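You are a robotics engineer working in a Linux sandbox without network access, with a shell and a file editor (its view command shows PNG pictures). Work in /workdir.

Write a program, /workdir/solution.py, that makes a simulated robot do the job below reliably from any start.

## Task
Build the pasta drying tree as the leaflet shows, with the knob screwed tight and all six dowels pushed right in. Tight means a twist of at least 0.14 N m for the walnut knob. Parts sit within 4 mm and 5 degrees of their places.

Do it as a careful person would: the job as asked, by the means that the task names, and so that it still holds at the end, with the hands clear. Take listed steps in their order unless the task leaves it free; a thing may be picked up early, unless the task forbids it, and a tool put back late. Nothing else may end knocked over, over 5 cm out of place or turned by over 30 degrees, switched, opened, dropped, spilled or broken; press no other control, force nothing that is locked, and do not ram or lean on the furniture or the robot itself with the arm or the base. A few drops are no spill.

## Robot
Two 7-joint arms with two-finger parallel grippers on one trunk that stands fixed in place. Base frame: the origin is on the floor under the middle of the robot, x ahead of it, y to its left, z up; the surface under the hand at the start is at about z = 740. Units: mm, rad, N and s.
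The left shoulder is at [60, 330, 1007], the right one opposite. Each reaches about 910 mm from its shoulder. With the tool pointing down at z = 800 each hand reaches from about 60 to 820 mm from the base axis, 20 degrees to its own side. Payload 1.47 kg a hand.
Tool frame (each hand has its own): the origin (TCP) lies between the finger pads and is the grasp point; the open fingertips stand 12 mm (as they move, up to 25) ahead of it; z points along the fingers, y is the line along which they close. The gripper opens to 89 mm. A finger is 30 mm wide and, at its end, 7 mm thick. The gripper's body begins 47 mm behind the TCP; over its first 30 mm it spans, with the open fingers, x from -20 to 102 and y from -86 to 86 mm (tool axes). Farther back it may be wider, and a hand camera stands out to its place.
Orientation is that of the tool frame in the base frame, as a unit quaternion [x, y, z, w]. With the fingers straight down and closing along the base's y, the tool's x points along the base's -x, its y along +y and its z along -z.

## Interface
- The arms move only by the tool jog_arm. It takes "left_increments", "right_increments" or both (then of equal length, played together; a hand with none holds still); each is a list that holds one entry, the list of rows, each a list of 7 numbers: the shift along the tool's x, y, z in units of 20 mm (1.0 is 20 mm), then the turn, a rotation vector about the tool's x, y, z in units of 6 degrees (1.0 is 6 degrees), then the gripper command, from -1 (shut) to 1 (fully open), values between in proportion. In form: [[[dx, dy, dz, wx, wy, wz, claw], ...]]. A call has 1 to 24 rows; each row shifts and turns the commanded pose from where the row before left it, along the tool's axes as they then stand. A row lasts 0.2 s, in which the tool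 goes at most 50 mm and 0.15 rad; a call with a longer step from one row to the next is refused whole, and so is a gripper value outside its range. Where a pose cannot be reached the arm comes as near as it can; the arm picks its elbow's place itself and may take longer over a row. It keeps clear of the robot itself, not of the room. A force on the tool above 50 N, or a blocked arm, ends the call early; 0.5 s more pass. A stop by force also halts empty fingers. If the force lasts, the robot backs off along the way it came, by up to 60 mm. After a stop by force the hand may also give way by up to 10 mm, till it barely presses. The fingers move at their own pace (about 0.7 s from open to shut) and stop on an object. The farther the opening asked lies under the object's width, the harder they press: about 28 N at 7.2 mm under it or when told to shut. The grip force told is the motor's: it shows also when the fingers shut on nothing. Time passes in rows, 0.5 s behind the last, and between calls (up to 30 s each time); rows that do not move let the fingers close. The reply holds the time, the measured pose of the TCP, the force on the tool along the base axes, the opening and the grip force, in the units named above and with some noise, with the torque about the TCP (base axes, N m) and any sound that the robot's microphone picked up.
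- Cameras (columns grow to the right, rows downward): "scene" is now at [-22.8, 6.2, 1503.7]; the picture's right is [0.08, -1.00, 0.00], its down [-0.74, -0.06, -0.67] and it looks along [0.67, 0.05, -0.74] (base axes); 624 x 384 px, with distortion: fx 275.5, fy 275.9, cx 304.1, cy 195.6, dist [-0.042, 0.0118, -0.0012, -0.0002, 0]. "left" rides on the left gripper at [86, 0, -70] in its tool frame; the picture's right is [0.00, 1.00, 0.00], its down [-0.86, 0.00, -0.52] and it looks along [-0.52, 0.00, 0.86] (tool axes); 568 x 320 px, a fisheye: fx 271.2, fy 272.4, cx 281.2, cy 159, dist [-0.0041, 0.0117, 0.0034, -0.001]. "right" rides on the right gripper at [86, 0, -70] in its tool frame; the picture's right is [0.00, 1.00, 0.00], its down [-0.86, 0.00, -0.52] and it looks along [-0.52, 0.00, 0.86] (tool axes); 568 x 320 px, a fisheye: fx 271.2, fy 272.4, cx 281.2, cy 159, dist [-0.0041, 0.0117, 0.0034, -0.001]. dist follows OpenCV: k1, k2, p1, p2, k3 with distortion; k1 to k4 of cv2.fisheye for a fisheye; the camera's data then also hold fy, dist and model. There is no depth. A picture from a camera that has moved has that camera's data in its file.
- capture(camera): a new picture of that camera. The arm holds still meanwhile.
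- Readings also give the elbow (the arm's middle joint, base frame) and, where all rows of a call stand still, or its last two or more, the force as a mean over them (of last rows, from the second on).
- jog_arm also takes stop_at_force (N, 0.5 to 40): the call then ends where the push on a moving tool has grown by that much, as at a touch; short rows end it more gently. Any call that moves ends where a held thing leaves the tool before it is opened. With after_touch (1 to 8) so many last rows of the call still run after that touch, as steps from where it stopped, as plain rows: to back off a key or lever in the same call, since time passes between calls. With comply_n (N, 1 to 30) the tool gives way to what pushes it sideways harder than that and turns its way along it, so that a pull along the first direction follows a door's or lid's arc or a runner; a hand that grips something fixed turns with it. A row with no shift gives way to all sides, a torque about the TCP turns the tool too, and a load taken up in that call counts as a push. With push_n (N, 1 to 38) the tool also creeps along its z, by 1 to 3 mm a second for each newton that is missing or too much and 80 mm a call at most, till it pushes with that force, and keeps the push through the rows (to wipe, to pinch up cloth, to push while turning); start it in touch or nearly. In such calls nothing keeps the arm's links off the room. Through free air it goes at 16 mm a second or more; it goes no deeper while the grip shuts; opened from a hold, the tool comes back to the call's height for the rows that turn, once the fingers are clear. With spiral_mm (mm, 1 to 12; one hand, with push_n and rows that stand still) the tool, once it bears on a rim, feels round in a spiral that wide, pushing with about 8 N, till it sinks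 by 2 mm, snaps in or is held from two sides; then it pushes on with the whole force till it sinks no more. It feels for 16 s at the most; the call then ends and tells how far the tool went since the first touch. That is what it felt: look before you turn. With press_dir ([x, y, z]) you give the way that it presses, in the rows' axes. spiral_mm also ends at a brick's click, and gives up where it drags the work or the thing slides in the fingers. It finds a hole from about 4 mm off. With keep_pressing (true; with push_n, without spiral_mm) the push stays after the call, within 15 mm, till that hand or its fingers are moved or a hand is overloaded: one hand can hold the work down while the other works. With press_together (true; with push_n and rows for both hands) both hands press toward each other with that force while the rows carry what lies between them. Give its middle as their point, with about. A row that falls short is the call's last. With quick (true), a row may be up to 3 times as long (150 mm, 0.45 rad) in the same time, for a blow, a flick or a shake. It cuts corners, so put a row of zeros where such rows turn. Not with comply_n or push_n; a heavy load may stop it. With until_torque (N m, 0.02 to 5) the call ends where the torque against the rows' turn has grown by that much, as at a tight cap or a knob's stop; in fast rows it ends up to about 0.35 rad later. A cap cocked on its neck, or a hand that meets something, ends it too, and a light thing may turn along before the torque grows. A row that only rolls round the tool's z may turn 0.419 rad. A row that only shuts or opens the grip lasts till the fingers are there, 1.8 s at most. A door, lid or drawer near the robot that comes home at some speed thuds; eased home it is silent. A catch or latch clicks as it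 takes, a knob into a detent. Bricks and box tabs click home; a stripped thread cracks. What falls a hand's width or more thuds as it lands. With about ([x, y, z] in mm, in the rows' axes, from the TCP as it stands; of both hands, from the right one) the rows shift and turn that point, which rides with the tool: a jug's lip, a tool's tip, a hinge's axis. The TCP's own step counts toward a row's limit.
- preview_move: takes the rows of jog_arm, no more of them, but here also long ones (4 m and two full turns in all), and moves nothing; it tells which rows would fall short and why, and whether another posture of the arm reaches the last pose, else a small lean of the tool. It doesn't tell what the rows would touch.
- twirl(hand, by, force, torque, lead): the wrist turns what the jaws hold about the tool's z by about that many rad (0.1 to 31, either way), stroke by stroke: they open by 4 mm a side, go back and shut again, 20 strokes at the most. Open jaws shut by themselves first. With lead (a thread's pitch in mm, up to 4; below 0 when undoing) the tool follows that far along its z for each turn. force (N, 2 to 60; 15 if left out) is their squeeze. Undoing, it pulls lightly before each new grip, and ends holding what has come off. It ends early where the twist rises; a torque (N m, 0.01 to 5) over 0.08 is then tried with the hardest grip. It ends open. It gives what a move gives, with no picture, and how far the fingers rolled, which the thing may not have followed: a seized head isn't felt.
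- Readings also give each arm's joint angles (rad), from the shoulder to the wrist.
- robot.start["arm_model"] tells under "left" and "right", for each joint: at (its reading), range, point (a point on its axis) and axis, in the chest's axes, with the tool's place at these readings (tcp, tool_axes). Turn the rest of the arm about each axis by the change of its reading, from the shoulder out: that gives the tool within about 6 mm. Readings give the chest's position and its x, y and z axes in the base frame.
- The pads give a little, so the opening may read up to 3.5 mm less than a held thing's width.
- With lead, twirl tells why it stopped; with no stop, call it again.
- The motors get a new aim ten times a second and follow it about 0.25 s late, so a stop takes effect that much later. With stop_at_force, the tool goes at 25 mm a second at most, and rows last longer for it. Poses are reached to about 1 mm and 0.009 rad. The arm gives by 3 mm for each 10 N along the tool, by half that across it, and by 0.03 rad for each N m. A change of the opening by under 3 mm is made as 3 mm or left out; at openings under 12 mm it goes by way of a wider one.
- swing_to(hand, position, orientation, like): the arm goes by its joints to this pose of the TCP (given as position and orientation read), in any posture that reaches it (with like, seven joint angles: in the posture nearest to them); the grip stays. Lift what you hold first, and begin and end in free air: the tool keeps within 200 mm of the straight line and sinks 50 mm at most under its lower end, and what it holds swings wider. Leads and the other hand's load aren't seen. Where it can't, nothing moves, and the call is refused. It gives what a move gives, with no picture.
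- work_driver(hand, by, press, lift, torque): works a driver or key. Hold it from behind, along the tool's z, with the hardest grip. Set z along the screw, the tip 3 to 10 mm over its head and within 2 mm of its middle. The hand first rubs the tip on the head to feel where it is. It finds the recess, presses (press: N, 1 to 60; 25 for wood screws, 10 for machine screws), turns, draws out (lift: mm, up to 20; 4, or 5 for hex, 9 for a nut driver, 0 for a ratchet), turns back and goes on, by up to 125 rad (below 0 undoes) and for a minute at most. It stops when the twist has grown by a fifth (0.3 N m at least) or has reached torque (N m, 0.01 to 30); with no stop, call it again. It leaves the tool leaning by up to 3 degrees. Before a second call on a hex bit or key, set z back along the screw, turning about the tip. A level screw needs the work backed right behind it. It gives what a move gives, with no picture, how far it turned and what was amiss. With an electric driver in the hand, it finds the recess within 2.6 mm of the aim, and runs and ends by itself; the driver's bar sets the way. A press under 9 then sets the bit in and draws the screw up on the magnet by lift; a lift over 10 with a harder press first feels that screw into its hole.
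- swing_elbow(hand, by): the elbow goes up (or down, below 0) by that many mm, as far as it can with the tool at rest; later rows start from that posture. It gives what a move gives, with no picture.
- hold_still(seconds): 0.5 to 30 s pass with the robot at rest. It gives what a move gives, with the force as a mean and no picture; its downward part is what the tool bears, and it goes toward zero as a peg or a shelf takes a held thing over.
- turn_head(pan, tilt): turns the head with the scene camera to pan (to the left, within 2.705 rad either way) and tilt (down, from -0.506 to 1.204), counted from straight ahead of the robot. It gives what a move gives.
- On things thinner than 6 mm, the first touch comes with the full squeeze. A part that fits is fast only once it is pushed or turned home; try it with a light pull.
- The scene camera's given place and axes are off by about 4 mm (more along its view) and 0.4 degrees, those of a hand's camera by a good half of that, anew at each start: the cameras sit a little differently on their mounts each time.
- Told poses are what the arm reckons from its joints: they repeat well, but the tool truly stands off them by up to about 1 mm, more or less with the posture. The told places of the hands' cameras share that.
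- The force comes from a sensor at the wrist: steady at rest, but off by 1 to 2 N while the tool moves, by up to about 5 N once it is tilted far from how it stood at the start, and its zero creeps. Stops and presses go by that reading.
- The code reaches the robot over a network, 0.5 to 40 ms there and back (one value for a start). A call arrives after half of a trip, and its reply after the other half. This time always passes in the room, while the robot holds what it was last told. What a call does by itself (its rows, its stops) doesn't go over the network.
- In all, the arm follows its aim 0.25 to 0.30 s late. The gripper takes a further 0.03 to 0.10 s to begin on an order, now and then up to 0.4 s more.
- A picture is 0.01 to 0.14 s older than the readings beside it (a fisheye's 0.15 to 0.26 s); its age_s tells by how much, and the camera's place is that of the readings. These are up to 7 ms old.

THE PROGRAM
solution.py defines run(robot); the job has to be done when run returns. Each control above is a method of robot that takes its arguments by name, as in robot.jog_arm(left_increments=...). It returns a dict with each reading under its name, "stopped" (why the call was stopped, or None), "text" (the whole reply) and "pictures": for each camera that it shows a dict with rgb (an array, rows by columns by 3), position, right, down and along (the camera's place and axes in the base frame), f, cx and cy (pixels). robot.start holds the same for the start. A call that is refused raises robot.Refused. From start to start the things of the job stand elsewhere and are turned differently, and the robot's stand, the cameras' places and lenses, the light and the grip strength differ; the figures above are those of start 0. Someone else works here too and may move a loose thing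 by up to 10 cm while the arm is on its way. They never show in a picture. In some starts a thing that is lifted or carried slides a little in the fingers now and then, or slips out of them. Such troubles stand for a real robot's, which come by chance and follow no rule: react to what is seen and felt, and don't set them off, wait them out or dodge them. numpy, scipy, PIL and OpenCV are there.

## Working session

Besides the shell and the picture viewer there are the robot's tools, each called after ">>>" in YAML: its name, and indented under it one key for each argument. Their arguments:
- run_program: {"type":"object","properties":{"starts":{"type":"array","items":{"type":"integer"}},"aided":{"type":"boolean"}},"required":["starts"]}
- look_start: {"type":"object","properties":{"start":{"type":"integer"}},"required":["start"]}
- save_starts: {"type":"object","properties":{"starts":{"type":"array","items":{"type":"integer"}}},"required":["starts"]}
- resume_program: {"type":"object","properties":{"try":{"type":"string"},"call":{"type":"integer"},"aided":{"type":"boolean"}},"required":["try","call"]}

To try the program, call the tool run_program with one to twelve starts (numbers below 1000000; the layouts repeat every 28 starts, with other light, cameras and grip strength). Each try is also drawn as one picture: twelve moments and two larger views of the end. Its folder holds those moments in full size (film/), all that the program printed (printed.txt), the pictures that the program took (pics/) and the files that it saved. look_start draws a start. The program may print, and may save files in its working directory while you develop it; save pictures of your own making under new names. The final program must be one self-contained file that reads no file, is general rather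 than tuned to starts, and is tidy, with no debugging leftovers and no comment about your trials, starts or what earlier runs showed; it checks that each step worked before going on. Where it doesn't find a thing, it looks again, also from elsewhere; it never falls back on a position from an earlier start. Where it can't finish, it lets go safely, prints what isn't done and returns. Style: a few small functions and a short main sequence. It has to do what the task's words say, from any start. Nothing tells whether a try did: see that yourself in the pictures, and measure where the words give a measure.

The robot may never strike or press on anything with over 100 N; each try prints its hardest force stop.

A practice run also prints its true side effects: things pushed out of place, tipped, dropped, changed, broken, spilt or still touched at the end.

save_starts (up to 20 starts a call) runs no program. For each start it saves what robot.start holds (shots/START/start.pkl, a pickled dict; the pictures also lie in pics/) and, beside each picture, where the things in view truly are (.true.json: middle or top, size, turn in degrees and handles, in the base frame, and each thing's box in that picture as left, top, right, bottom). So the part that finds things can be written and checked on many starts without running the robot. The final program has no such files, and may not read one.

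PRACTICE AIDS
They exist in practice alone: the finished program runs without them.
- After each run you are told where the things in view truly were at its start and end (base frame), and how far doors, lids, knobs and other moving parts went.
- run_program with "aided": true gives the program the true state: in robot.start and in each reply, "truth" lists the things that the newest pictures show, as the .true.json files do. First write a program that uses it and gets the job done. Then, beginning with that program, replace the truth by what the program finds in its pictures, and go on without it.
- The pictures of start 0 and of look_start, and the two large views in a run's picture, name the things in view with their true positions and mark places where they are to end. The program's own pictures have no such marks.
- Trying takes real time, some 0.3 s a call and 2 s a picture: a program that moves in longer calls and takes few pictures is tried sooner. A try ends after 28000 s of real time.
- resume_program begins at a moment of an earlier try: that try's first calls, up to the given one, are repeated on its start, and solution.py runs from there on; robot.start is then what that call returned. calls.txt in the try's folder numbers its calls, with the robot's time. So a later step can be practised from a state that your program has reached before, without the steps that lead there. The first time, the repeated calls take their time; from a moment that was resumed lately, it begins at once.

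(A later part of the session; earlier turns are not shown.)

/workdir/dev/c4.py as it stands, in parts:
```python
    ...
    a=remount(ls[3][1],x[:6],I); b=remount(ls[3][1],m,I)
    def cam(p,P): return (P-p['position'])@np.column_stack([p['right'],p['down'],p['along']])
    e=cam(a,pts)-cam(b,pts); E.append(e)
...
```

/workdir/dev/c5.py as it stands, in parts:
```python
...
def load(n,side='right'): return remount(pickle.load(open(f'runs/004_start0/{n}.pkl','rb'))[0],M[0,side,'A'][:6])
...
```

View /workdir/dev/a.png

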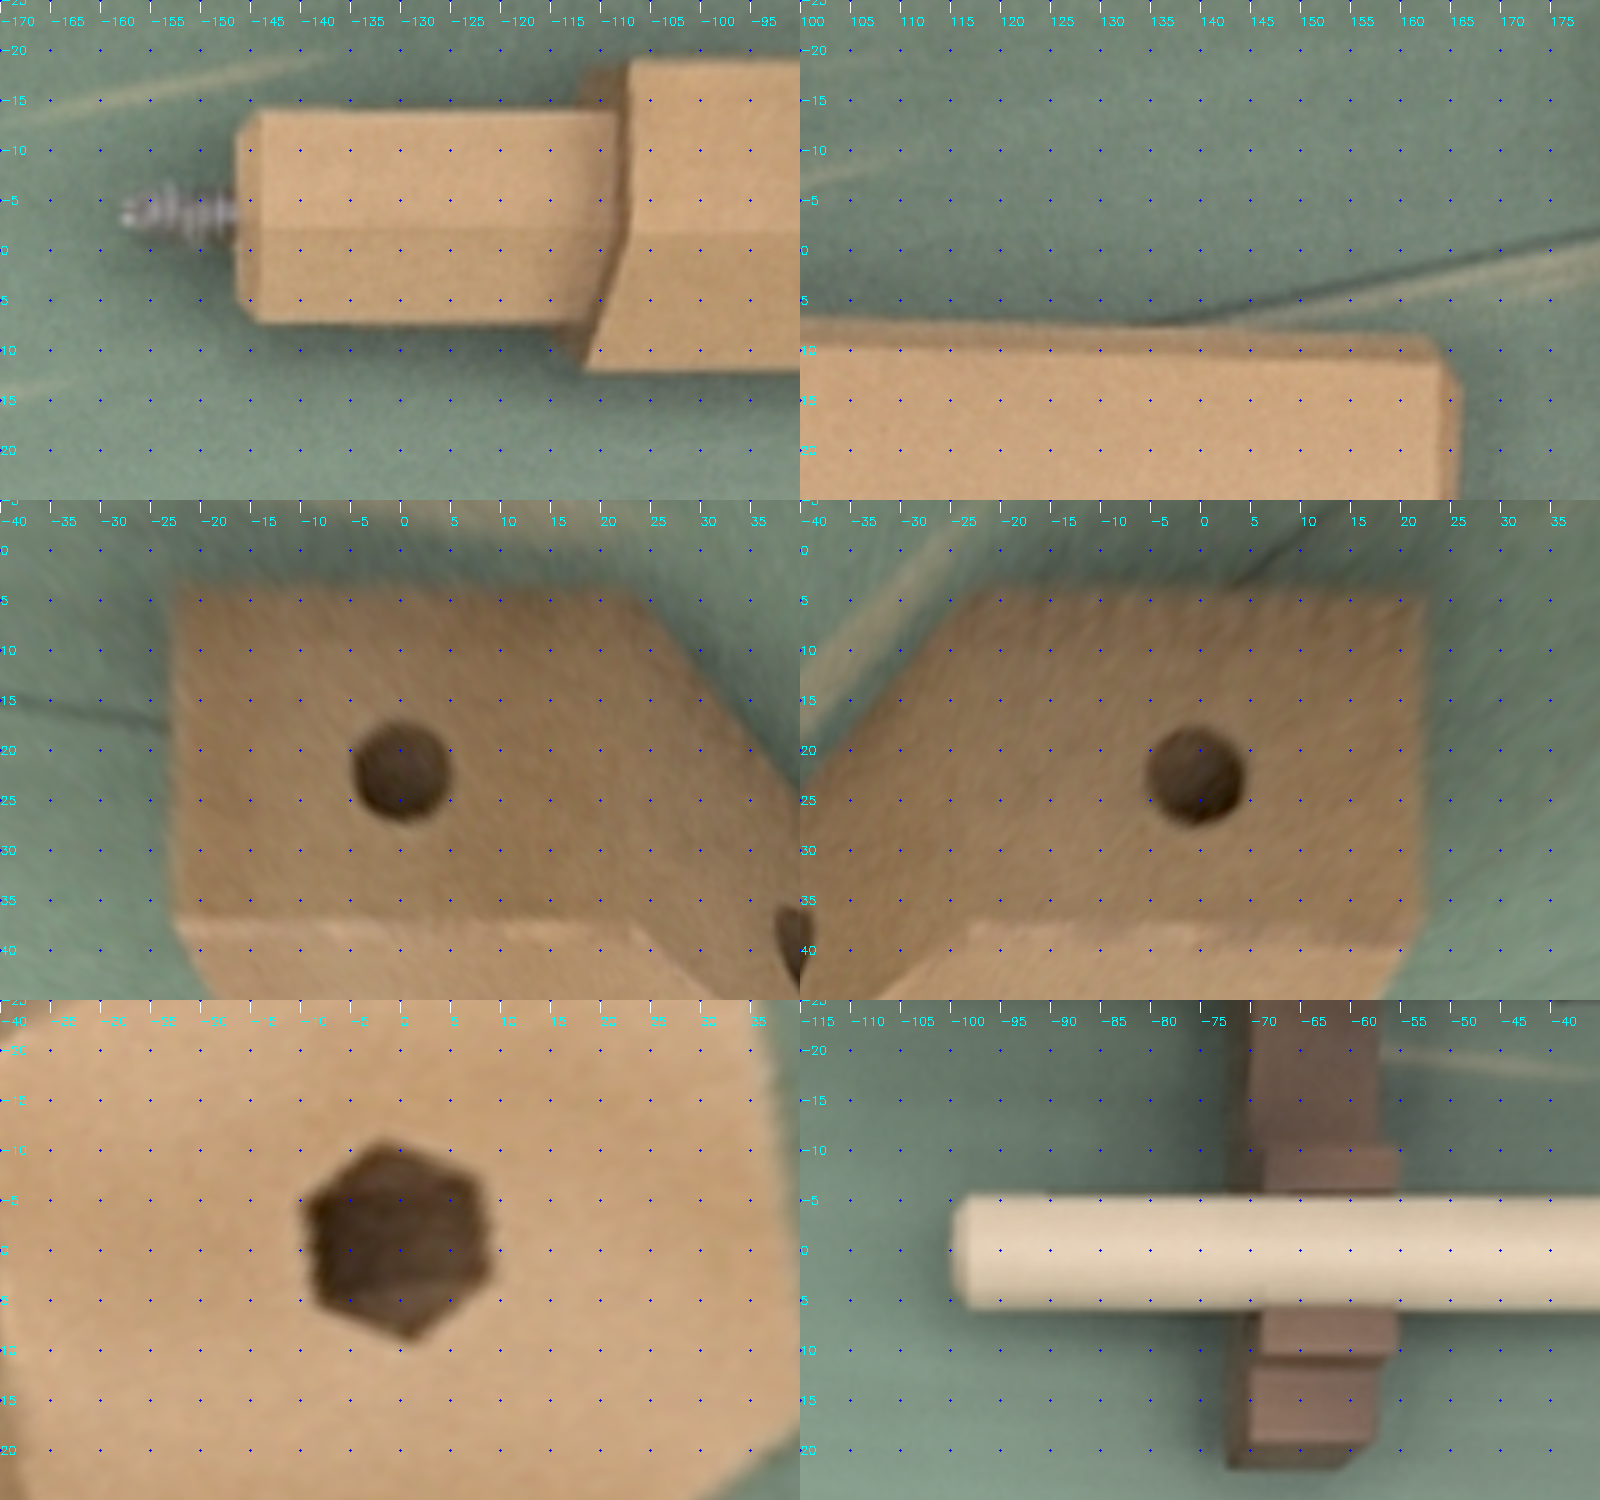

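```bash
cd /workdir; mkdir -p src; cat > src/10_base.py <<'E'
"""Builds the pasta drying tree: post into foot, hub, knob, then six dowels.

Poses are 4 x 4 matrices in the base frame; lengths are in mm, angles in degrees unless they are
joint angles. A part's own z is its axis, and its own x is the normal of one of its flats.
"""
from itertools import product

import cv2
import numpy as np
from scipy.spatial.transform import Rotation

X, Y, Z = np.eye(3)
TABLE = 740.0
FOOT_RADIUS, SOCKET_TOP, SOCKET_DEPTH = 85.0, 64.0, 40.0
POST_SHOULDER, POST_TENON, POST_LENGTH = 270.0, 304.0, 316.0
HUB_FLAT, HUB_HEIGHT, KNOB_HEIGHT = 40.0, 36.0, 36.0
HOLE_HEIGHT, HOLE_SLOPE, HOLE_DEPTH = 21.0, 10.0, 24.0
DOWEL_LENGTH, DOWEL_RADIUS, REST_HEIGHT = 200.0, 5.0, 17.0
OPEN = 89.0


class Trouble(Exception):
    """A step did not work out."""


# ---------------------------------------------------------------- geometry

def unit(v):
    return np.asarray(v, float) / np.linalg.norm(v)


def pose(at=(0, 0, 0), turn=(0, 0, 0)):
    """A pose from a place and a rotation vector in degrees."""
    T = np.eye(4)
    T[:3, :3], T[:3, 3] = Rotation.from_rotvec(turn, degrees=True).as_matrix(), at
    return T


def frame(at, z, x):
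    """The pose at a place with this z axis and its x axis as near to x as may be."""
    z = unit(z)
    y = unit(np.cross(z, x))
    T = pose(at)
    T[:3, :3] = np.column_stack([np.cross(y, z), y, z])
    return T


def inv(T):
    return np.linalg.inv(T)


def carry(T, points):
    return np.asarray(points, float) @ T[:3, :3].T + T[:3, 3]


def moved(T, by):
    """The pose shifted along the base axes."""
    return pose(by) @ T


def turn_of(T):
    return Rotation.from_matrix(T[:3, :3]).as_rotvec(degrees=True)


def heading(v):
    return np.degrees(np.arctan2(v[1], v[0]))


def level(angle):
    return np.array([np.cos(np.radians(angle)), np.sin(np.radians(angle)), 0])


def wrap(angle, period=360):
    return (angle + period / 2) % period - period / 2


def apart(a, b):
    """Distance over the table between two places."""
    return np.hypot(a[0] - b[0], a[1] - b[1])


def leaning(at, towards, tilt):
    """Tool pose with the fingers tilted from straight down to a heading, the camera on top."""
    return pose(at, towards * Z) @ pose(turn=180 * X) @ pose(turn=tilt * Y)


# ---------------------------------------------------------------- shapes of the parts

def ring(sides, radius, z=0.0):
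    """Corners of a regular polygon whose flats lie at this radius."""
    a = (np.arange(sides) + 0.5) * 2 * np.pi / sides
    return np.column_stack([np.cos(a), np.sin(a), 0 * a]) * radius / np.cos(np.pi / sides) + z * Z


def solid(sides, *profile):
    return np.vstack([ring(sides, radius, z) for radius, z in profile])


def hole_mouth(face):
    """Pose of a dowel hole in the hub's frame; its z points out along the dowel."""
    return pose(turn=60 * face * Z) @ pose((HUB_FLAT, 0, HOLE_HEIGHT), (90 - HOLE_SLOPE) * Y)


# Each part: convex solids, the colour channel that sets it off, and rims of dark holes.
SHAPES = {
    "foot": ([solid(64, (85, 0), (85, 20), (82.5, 23))], "blue", [ring(6, 13.1, SOCKET_TOP)]),
    "post": ([solid(6, (11, 0), (13, 2), (13, POST_SHOULDER)),
              solid(6, (9, POST_SHOULDER), (9, POST_TENON - 2), (7, POST_TENON))], "warm", []),
    "hub": ([solid(6, (HUB_FLAT, 0), (HUB_FLAT, HUB_HEIGHT))], "warm",
            [ring(6, 9.1, HUB_HEIGHT)]
            + [carry(hole_mouth(k) @ pose(turn=HOLE_SLOPE * Y), ring(16, 5.0)) for k in range(6)]),
    "knob": ([solid(32, (13, 0), (13, 5)),
              solid(32, (11, 10), (15.5, 15), (17, 21), (16.5, 27), (13, 33), (6, 36))], "warm", []),
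    "dowel": ([solid(24, (3.5, 0), (5, 1.5), (5, DOWEL_LENGTH - 1.5), (3.5, DOWEL_LENGTH))],
              "blue", []),
}


def fingertip(width):
    """How far the fingertips stand ahead of the TCP at an opening."""
    return np.interp(width, (0, 15, 30, 45, 60, 75, OPEN), (23.3, 23.5, 23, 21.5, 19, 15.3, 10.3))


E
cat > src/20_vision.py <<'E'
# ---------------------------------------------------------------- seeing

HAND_CAMERA = frame((86, 0, -70), (-0.517, 0, 0.856), Y)
CHANNELS = {"light": (0.33, 0.34, 0.33), "blue": (0, 0.2, 0.8), "warm": (2.2, -2, -0.2)}


class View:
    """A picture together with the pose of the camera that took it."""

    def __init__(self, picture, camera=None):
        self.lens = picture
        self.rgb = cv2.GaussianBlur(picture["rgb"].astype(np.float32), (0, 0), 0.6)
        self.camera = camera if camera is not None else frame(
            picture["position"], picture["along"], picture["right"])
        self.clear = np.zeros(self.rgb.shape[:2], np.uint8)
        self.clear[3:-3, 3:-3] = 1

    def project(self, points):
        x, y, z = np.moveaxis(carry(inv(self.camera), points), -1, 0)
        k = self.lens["dist"]
        if self.lens["model"] == "fisheye":
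            r = np.hypot(x, y) + 1e-9
            a = np.minimum(np.arctan2(r, z), 1.6)
            scale = a * np.polyval([k[3], k[2], k[1], k[0], 1], a * a) / r
            u, v = x * scale, y * scale
        else:
            x, y = x / np.maximum(z, 1), y / np.maximum(z, 1)
            r2 = np.minimum(x * x + y * y, 3)
            scale = np.polyval([k[4], k[1], k[0], 1], r2)
            u = x * scale + 2 * k[2] * x * y + k[3] * (r2 + 2 * x * x)
            v = y * scale + 2 * k[3] * x * y + k[2] * (r2 + 2 * y * y)
        return np.stack([u * self.lens["f"] + self.lens["cx"],
                         v * self.lens["fy"] + self.lens["cy"]], -1)

    def hide(self, corners):
        """Marks the pixels behind a convex body as hidden."""
        hull = cv2.convexHull(self.project(corners).round().astype(np.int32))
        cv2.fillConvexPoly(self.clear, hull, 0)
        cv2.polylines(self.clear, [hull], True, 0, 5)

    def edges(self, points, along, bright, channel, reach):
        """Looks across model edges for a step in colour, up to reach pixels off.

        Gives where each was found, its normal, and which are in view and which were found."""
        at = self.project(points)
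        t = self.project(points + 0.1 * along) - at
        t /= np.linalg.norm(t, axis=1, keepdims=True) + 1e-12
        n = t[:, ::-1] * (1, -1)
        n *= np.sign(((self.project(points + 0.1 * bright) - at) * n).sum(1, keepdims=True))
        s = np.arange(-reach - 1, reach + 1.01, 0.25)
        line = at[:, None] + s[:, None] * n[:, None]
        colours = sum(sample(self.rgb, line + k * t[:, None]) for k in (-1, 0, 1)) / 3
        steps, s = colours[:, 6:] - colours[:, :-6], s[3:-3]
        if channel == "any":
            rise = np.linalg.norm(steps, axis=2)
        else:
            rise = steps @ np.array(CHANNELS[channel])
        i = np.clip((rise * (1 - 0.5 * (s / reach) ** 2)).argmax(1), 2, len(s) - 3)
        a, b, c = (rise[np.arange(len(i)), i + k] for k in (-2, 0, 2))
        off = s[i] + 0.25 * np.clip((a - c) / np.minimum(a - 2 * b + c, -1e-6), -2, 2)
        found = at + off[:, None] * n
        in_view = sample(self.clear, at[None], cv2.INTER_NEAREST)[0] > 0
        in_view &= sample(self.clear, found[None], cv2.INTER_NEAREST)[0] > 0
        return found, n, in_view, in_view & (b > 6) & (np.abs(off) < reach - 0.3)


def sample(image, pixels, how=cv2.INTER_CUBIC):
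    pixels = np.clip(pixels, -100, 2000).astype(np.float32)
    return cv2.remap(image, pixels[..., 0], pixels[..., 1], how)


def along_edges(corners, inside, spacing):
    """Points spread round a closed outline, with its direction and the way to its inside."""
    sides = np.roll(corners, -1, 0) - corners
    lengths = np.linalg.norm(sides, axis=1)
    ends = np.cumsum(lengths)
    s = np.arange(spacing / 2, ends[-1], spacing)
    i = np.searchsorted(ends, s)
    points = corners[i] + sides[i] * (1 - (ends[i] - s) / lengths[i])[:, None]
    return points, sides[i] / lengths[i, None], (inside - points) / 10


def outline(name, eye):
    """The edges of a part as seen from an eye given in the part's frame."""
    solids, channel, rims = SHAPES[name]
    centre = np.vstack(solids).mean(0)
    spacing = np.clip(np.linalg.norm(centre - eye) / 90, 1.5, 4)
    axis = np.clip(eye[2], solids[0][:, 2].min(), solids[-1][:, 2].max()) * Z
    sight = inv(frame(eye, axis - eye, (0.31, 0.42, 0.85)))

    def flat(points):
        p = carry(sight, points)
        return (1000 * p[:, :2] / np.maximum(p[:, 2:], 1e-3)).astype(np.float32)

    hulls = [cv2.convexHull(flat(s), returnPoints=False)[:, 0] for s in solids]
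    for corners, hull in zip(solids, hulls):
        edge = along_edges(corners[hull], corners.mean(0), spacing)
        free = np.ones(len(edge[0]), bool)
        for other, cover in zip(solids, hulls):
            if other is not corners:
                cover = flat(other[cover])
                free &= [cv2.pointPolygonTest(cover, (float(u), float(v)), True) < -2
                         for u, v in flat(edge[0])]
        if free.any():
            yield [part[free] for part in edge], channel
    for rim in rims:
        facing = unit(np.cross(rim[1] - rim[0], rim[2] - rim[1])) @ unit(eye - rim[0])
        if facing > 0.3:
            points, along, inward = along_edges(rim, rim.mean(0), spacing * 0.6)
            yield (points, along, -inward), "light"


def fit(edges_from, T, views, leeway, reaches=(12, 8, 5, 3, 2, 2)):
    """Moves a model from the pose T until its edges lie on those in the views.

    leeway is how far it may shift and turn along its own axes. Gives the pose and the share of
    its visible edges that were met."""
    x, leeway = np.zeros(6), np.array(leeway, float)
    for reach in reaches:
        now = T @ pose(x[:3], x[3:])
        seen, visible = [], 0
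        for view in views:
            for (points, along, bright), channel in edges_from(carry(inv(now), view.camera[:3, 3])):
                found, normal, in_view, good = view.edges(
                    carry(now, points), along @ now[:3, :3].T, bright @ now[:3, :3].T, channel, reach)
                seen.append((view, points[good], found[good], normal[good]))
                visible += in_view.sum()
        if visible < 12:
            return T, 0.0

        def misses(x):
            placed = T @ pose(x[:3], x[3:])
            return np.concatenate([((view.project(carry(placed, points)) - found) * normal).sum(1)
                                   for view, points, found, normal in seen])

        miss = misses(x)
        slope = np.column_stack([(misses(x + d) - miss) / 0.01 for d in 0.01 * np.eye(6)])
        step = np.zeros(6)
        for spread in reach * np.array([1, 0.5, 0.3, 0.2, 0.2, 0.2]):
            weight = 1 / (1 + ((miss + slope @ step) / spread) ** 2) ** 2 / (1 + spread ** 2)
            step = -np.linalg.solve(slope.T * weight @ slope + np.diag(leeway ** -2),
                                    slope.T * weight @ miss + x / leeway ** 2)
        x = x + step
    return T @ pose(x[:3], x[3:]), (np.abs(misses(x)) < 1).sum() / visible


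def fit_part(name, T, views, leeway, **more):
    return fit(lambda eye: outline(name, eye), T, views, leeway, **more)


def finger_edges(width):
    """The outline of the open finger pads as the hand's own camera sees it."""
    tip, y = fingertip(width), width / 2
    lines = [((15.5, y + 2.7, tip), (15.5, y + 5.2, tip), Z, 6),
             ((15.5, y + 7, tip - 1.5), (15.5, y + 7, tip - 13), Y, 8),
             ((12, y - 1.04, tip - 0.5), (-12, y - 0.76, tip - 0.5), -Y, 12),
             ((-15, y, tip - 4), (-15, y, tip - 30), -Y, 12)]
    rows = [np.array([p, unit(np.subtract(b, a)), out]) * (1, side, 1)
            for side in (1, -1) for a, b, out, n in lines for p in np.linspace(a, b, n)]
    return [(np.swapaxes(rows, 0, 1), "light")]


class Plan:
    """A view redrawn as a map of one level over the table, sorted into kinds of surface."""

    CELL = 2.0
    XS, YS = np.arange(250, 1100, CELL), np.arange(-760, 760, CELL)

    def __init__(self, view, height):
        x, y = np.meshgrid(self.XS, self.YS, indexing="ij")
        pixels = view.project(np.stack([x, y, 0 * x + TABLE + height], -1))
        self.seen = sample(view.clear, pixels, cv2.INTER_NEAREST) > 0
        rgb = np.log(np.maximum(sample(view.rgb, pixels, cv2.INTER_LINEAR), 4))
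        self.seen &= rgb.max(2) > np.log(12)
        tint = rgb[..., ::2] - rgb[..., 1:2]
        middle = tint[self.seen & (np.abs(x - 650) < 200) & (np.abs(y) < 520)]
        if len(middle) < 500:
            raise Trouble("the table is not in view")
        greenest = middle[middle.sum(1) < np.percentile(middle.sum(1), 60)]
        red, blue = np.moveaxis(tint - np.median(greenest[greenest[:, 0] < np.median(greenest[:, 0])], 0), 2, 0)
        paint = (self.seen & (np.abs(red) < 0.1) & (np.abs(blue) < 0.12)).astype(np.float32)
        spread = lambda a: cv2.blur(a, (91, 91))
        shade = (spread(paint * rgb[..., 1]) + 0.01 * np.median(rgb[paint > 0, 1])) / (spread(paint) + 0.01)
        light = rgb[..., 1] - shade
        self.red, self.blue, self.light = red, blue, light
        self.kinds = {
            "table": (paint > 0) | ((red < 0.28) & (blue < -0.03) & (np.abs(light - 0.1) < 0.25)),
            "beech": (red - blue > 0.55) & (red > 0.25) & (light > -0.45),
            "walnut": (red > 0.3) & (light < -0.25),
            "white": (light + blue > 0.15) & (red > 0.06) & (blue > -0.12),
            "birch": (light + blue > 0.13) & (red > 0.12),
        }

    def share(self, kind, patch):
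        """For each cell, the share of a patch round it that shows this kind of surface."""
        patch = patch.astype(np.float32) / patch.sum()
        total = lambda a: cv2.filter2D(a.astype(np.float32), -1, patch, borderType=cv2.BORDER_CONSTANT)
        return total(self.kinds[kind] & self.seen) / np.maximum(total(self.seen), 0.7)

    def matches(self, patches, size, angles=(0,), count=3):
        """The best places and headings for a pattern, as (score, place, heading)."""
        g = np.arange(-size, size + 1, self.CELL)
        x, y = np.meshgrid(g, g, indexing="ij")
        best, turned = np.zeros(self.seen.shape), np.zeros(self.seen.shape)
        for angle in angles:
            c, s, _ = level(angle)
            score = np.prod([self.share(kind, patch)
                             for kind, patch in patches(c * x + s * y, c * y - s * x)], 0)
            turned[score > best] = angle
            best = np.maximum(best, score)
        for _ in range(count):
            i, j = np.unravel_index(best.argmax(), best.shape)
            yield best[i, j], np.array([self.XS[i], self.YS[j], 0]), turned[i, j]
            x, y = np.meshgrid(self.XS - self.XS[i], self.YS - self.YS[j], indexing="ij")
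            c, s, _ = level(turned[i, j])
            best[(np.abs(c * x + s * y) < size) & (np.abs(c * y - s * x) < (size if len(angles) == 1 else 14))] = 0


def band(a, low, high):
    return (a >= low) & (a <= high)


# For each thing: the height of its map, the pattern's size, its headings and its patches.
PATTERNS = {
    "foot": (24, 110, (0,), lambda u, v: [("white", band(np.hypot(u, v), 58, 78)),
                                          ("beech", band(np.hypot(u, v), 0, 50)),
                                          ("table", band(np.hypot(u, v), 98, 108))]),
    "hub": (22, 76, (0,), lambda u, v: [("beech", band(np.hypot(u, v), 16, 38)),
                                        ("table", band(np.hypot(u, v), 58, 72))]),
    "knob": (20, 40, (0,), lambda u, v: [("walnut", np.hypot(u, v) < 13),
                                         ("table", band(np.hypot(u, v), 27, 38))]),
    "post": (15, 160, range(0, 180, 4), lambda u, v: [
        ("beech", (np.abs(u) < 150) & (np.abs(v) < 10)),
        ("table", (np.abs(u) < 150) & band(np.abs(v), 22, 34))]),
    "dowel": (15, 104, range(0, 180, 2), lambda u, v: [
        ("birch", (np.abs(u) < 100) & (np.abs(v) < 3)),
        ("table", (np.abs(u) < 100) & band(np.abs(v), 11, 17))]),
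    "leaflet": (0, 200, range(-30, 31, 3), lambda u, v: [
        ("white", band(u, 2, 40) & (np.abs(v) < 195)), ("table", band(u, -30, -2) & (np.abs(v) < 195))]),
}


E
cat > dev/t1.py <<'E'
import pickle,json,sys,time
exec(open('src/10_base.py').read()+open('src/20_vision.py').read())
np.set_printoptions(precision=2,suppress=True,linewidth=200)
ims=[]
for s in [0,9,25,16,20,24]:
    d=pickle.load(open(f'shots/{s}/start.pkl','rb'))
    row=[]
    for c in ['scene','right']:
        v=View(d['pictures'][c]); P=Plan(v,15)
        im=np.zeros(P.seen.shape+(3,),np.uint8)
        for k,col in [('table',(0,110,0)),('beech',(0,140,255)),('walnut',(0,0,140)),('birch',(255,0,255)),('white',(255,255,255))]:
            im[P.kinds[k]&P.seen]=col
        row.append(im[::-1,::-1])
    ims.append(np.hstack(row))
cv2.imwrite('dev/a.png',cv2.resize(np.vstack(ims),None,fx=.8,fy=.8,interpolation=cv2.INTER_AREA))
E
python3 dev/t1.py; python3 - <<'E'
import pickle
log=pickle.load(open('/workdir/runs/006_start4/log.pkl','rb'))
for l in log[::-1]:
    t=[t for t in l[2].get('truth',[]) if 'leaflet' in t['name']]
    if t: print(t); break
E
```

```text
[{'name': 'pasta drying tree leaflet', 'centre': [923.0, -126.0, 873.0], 'size': [420.0, 193.0, 265.0], 'yaw': -103.0, 'tilt': 0, 'foot_top_z': [740.0, 1005.0]}]
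```

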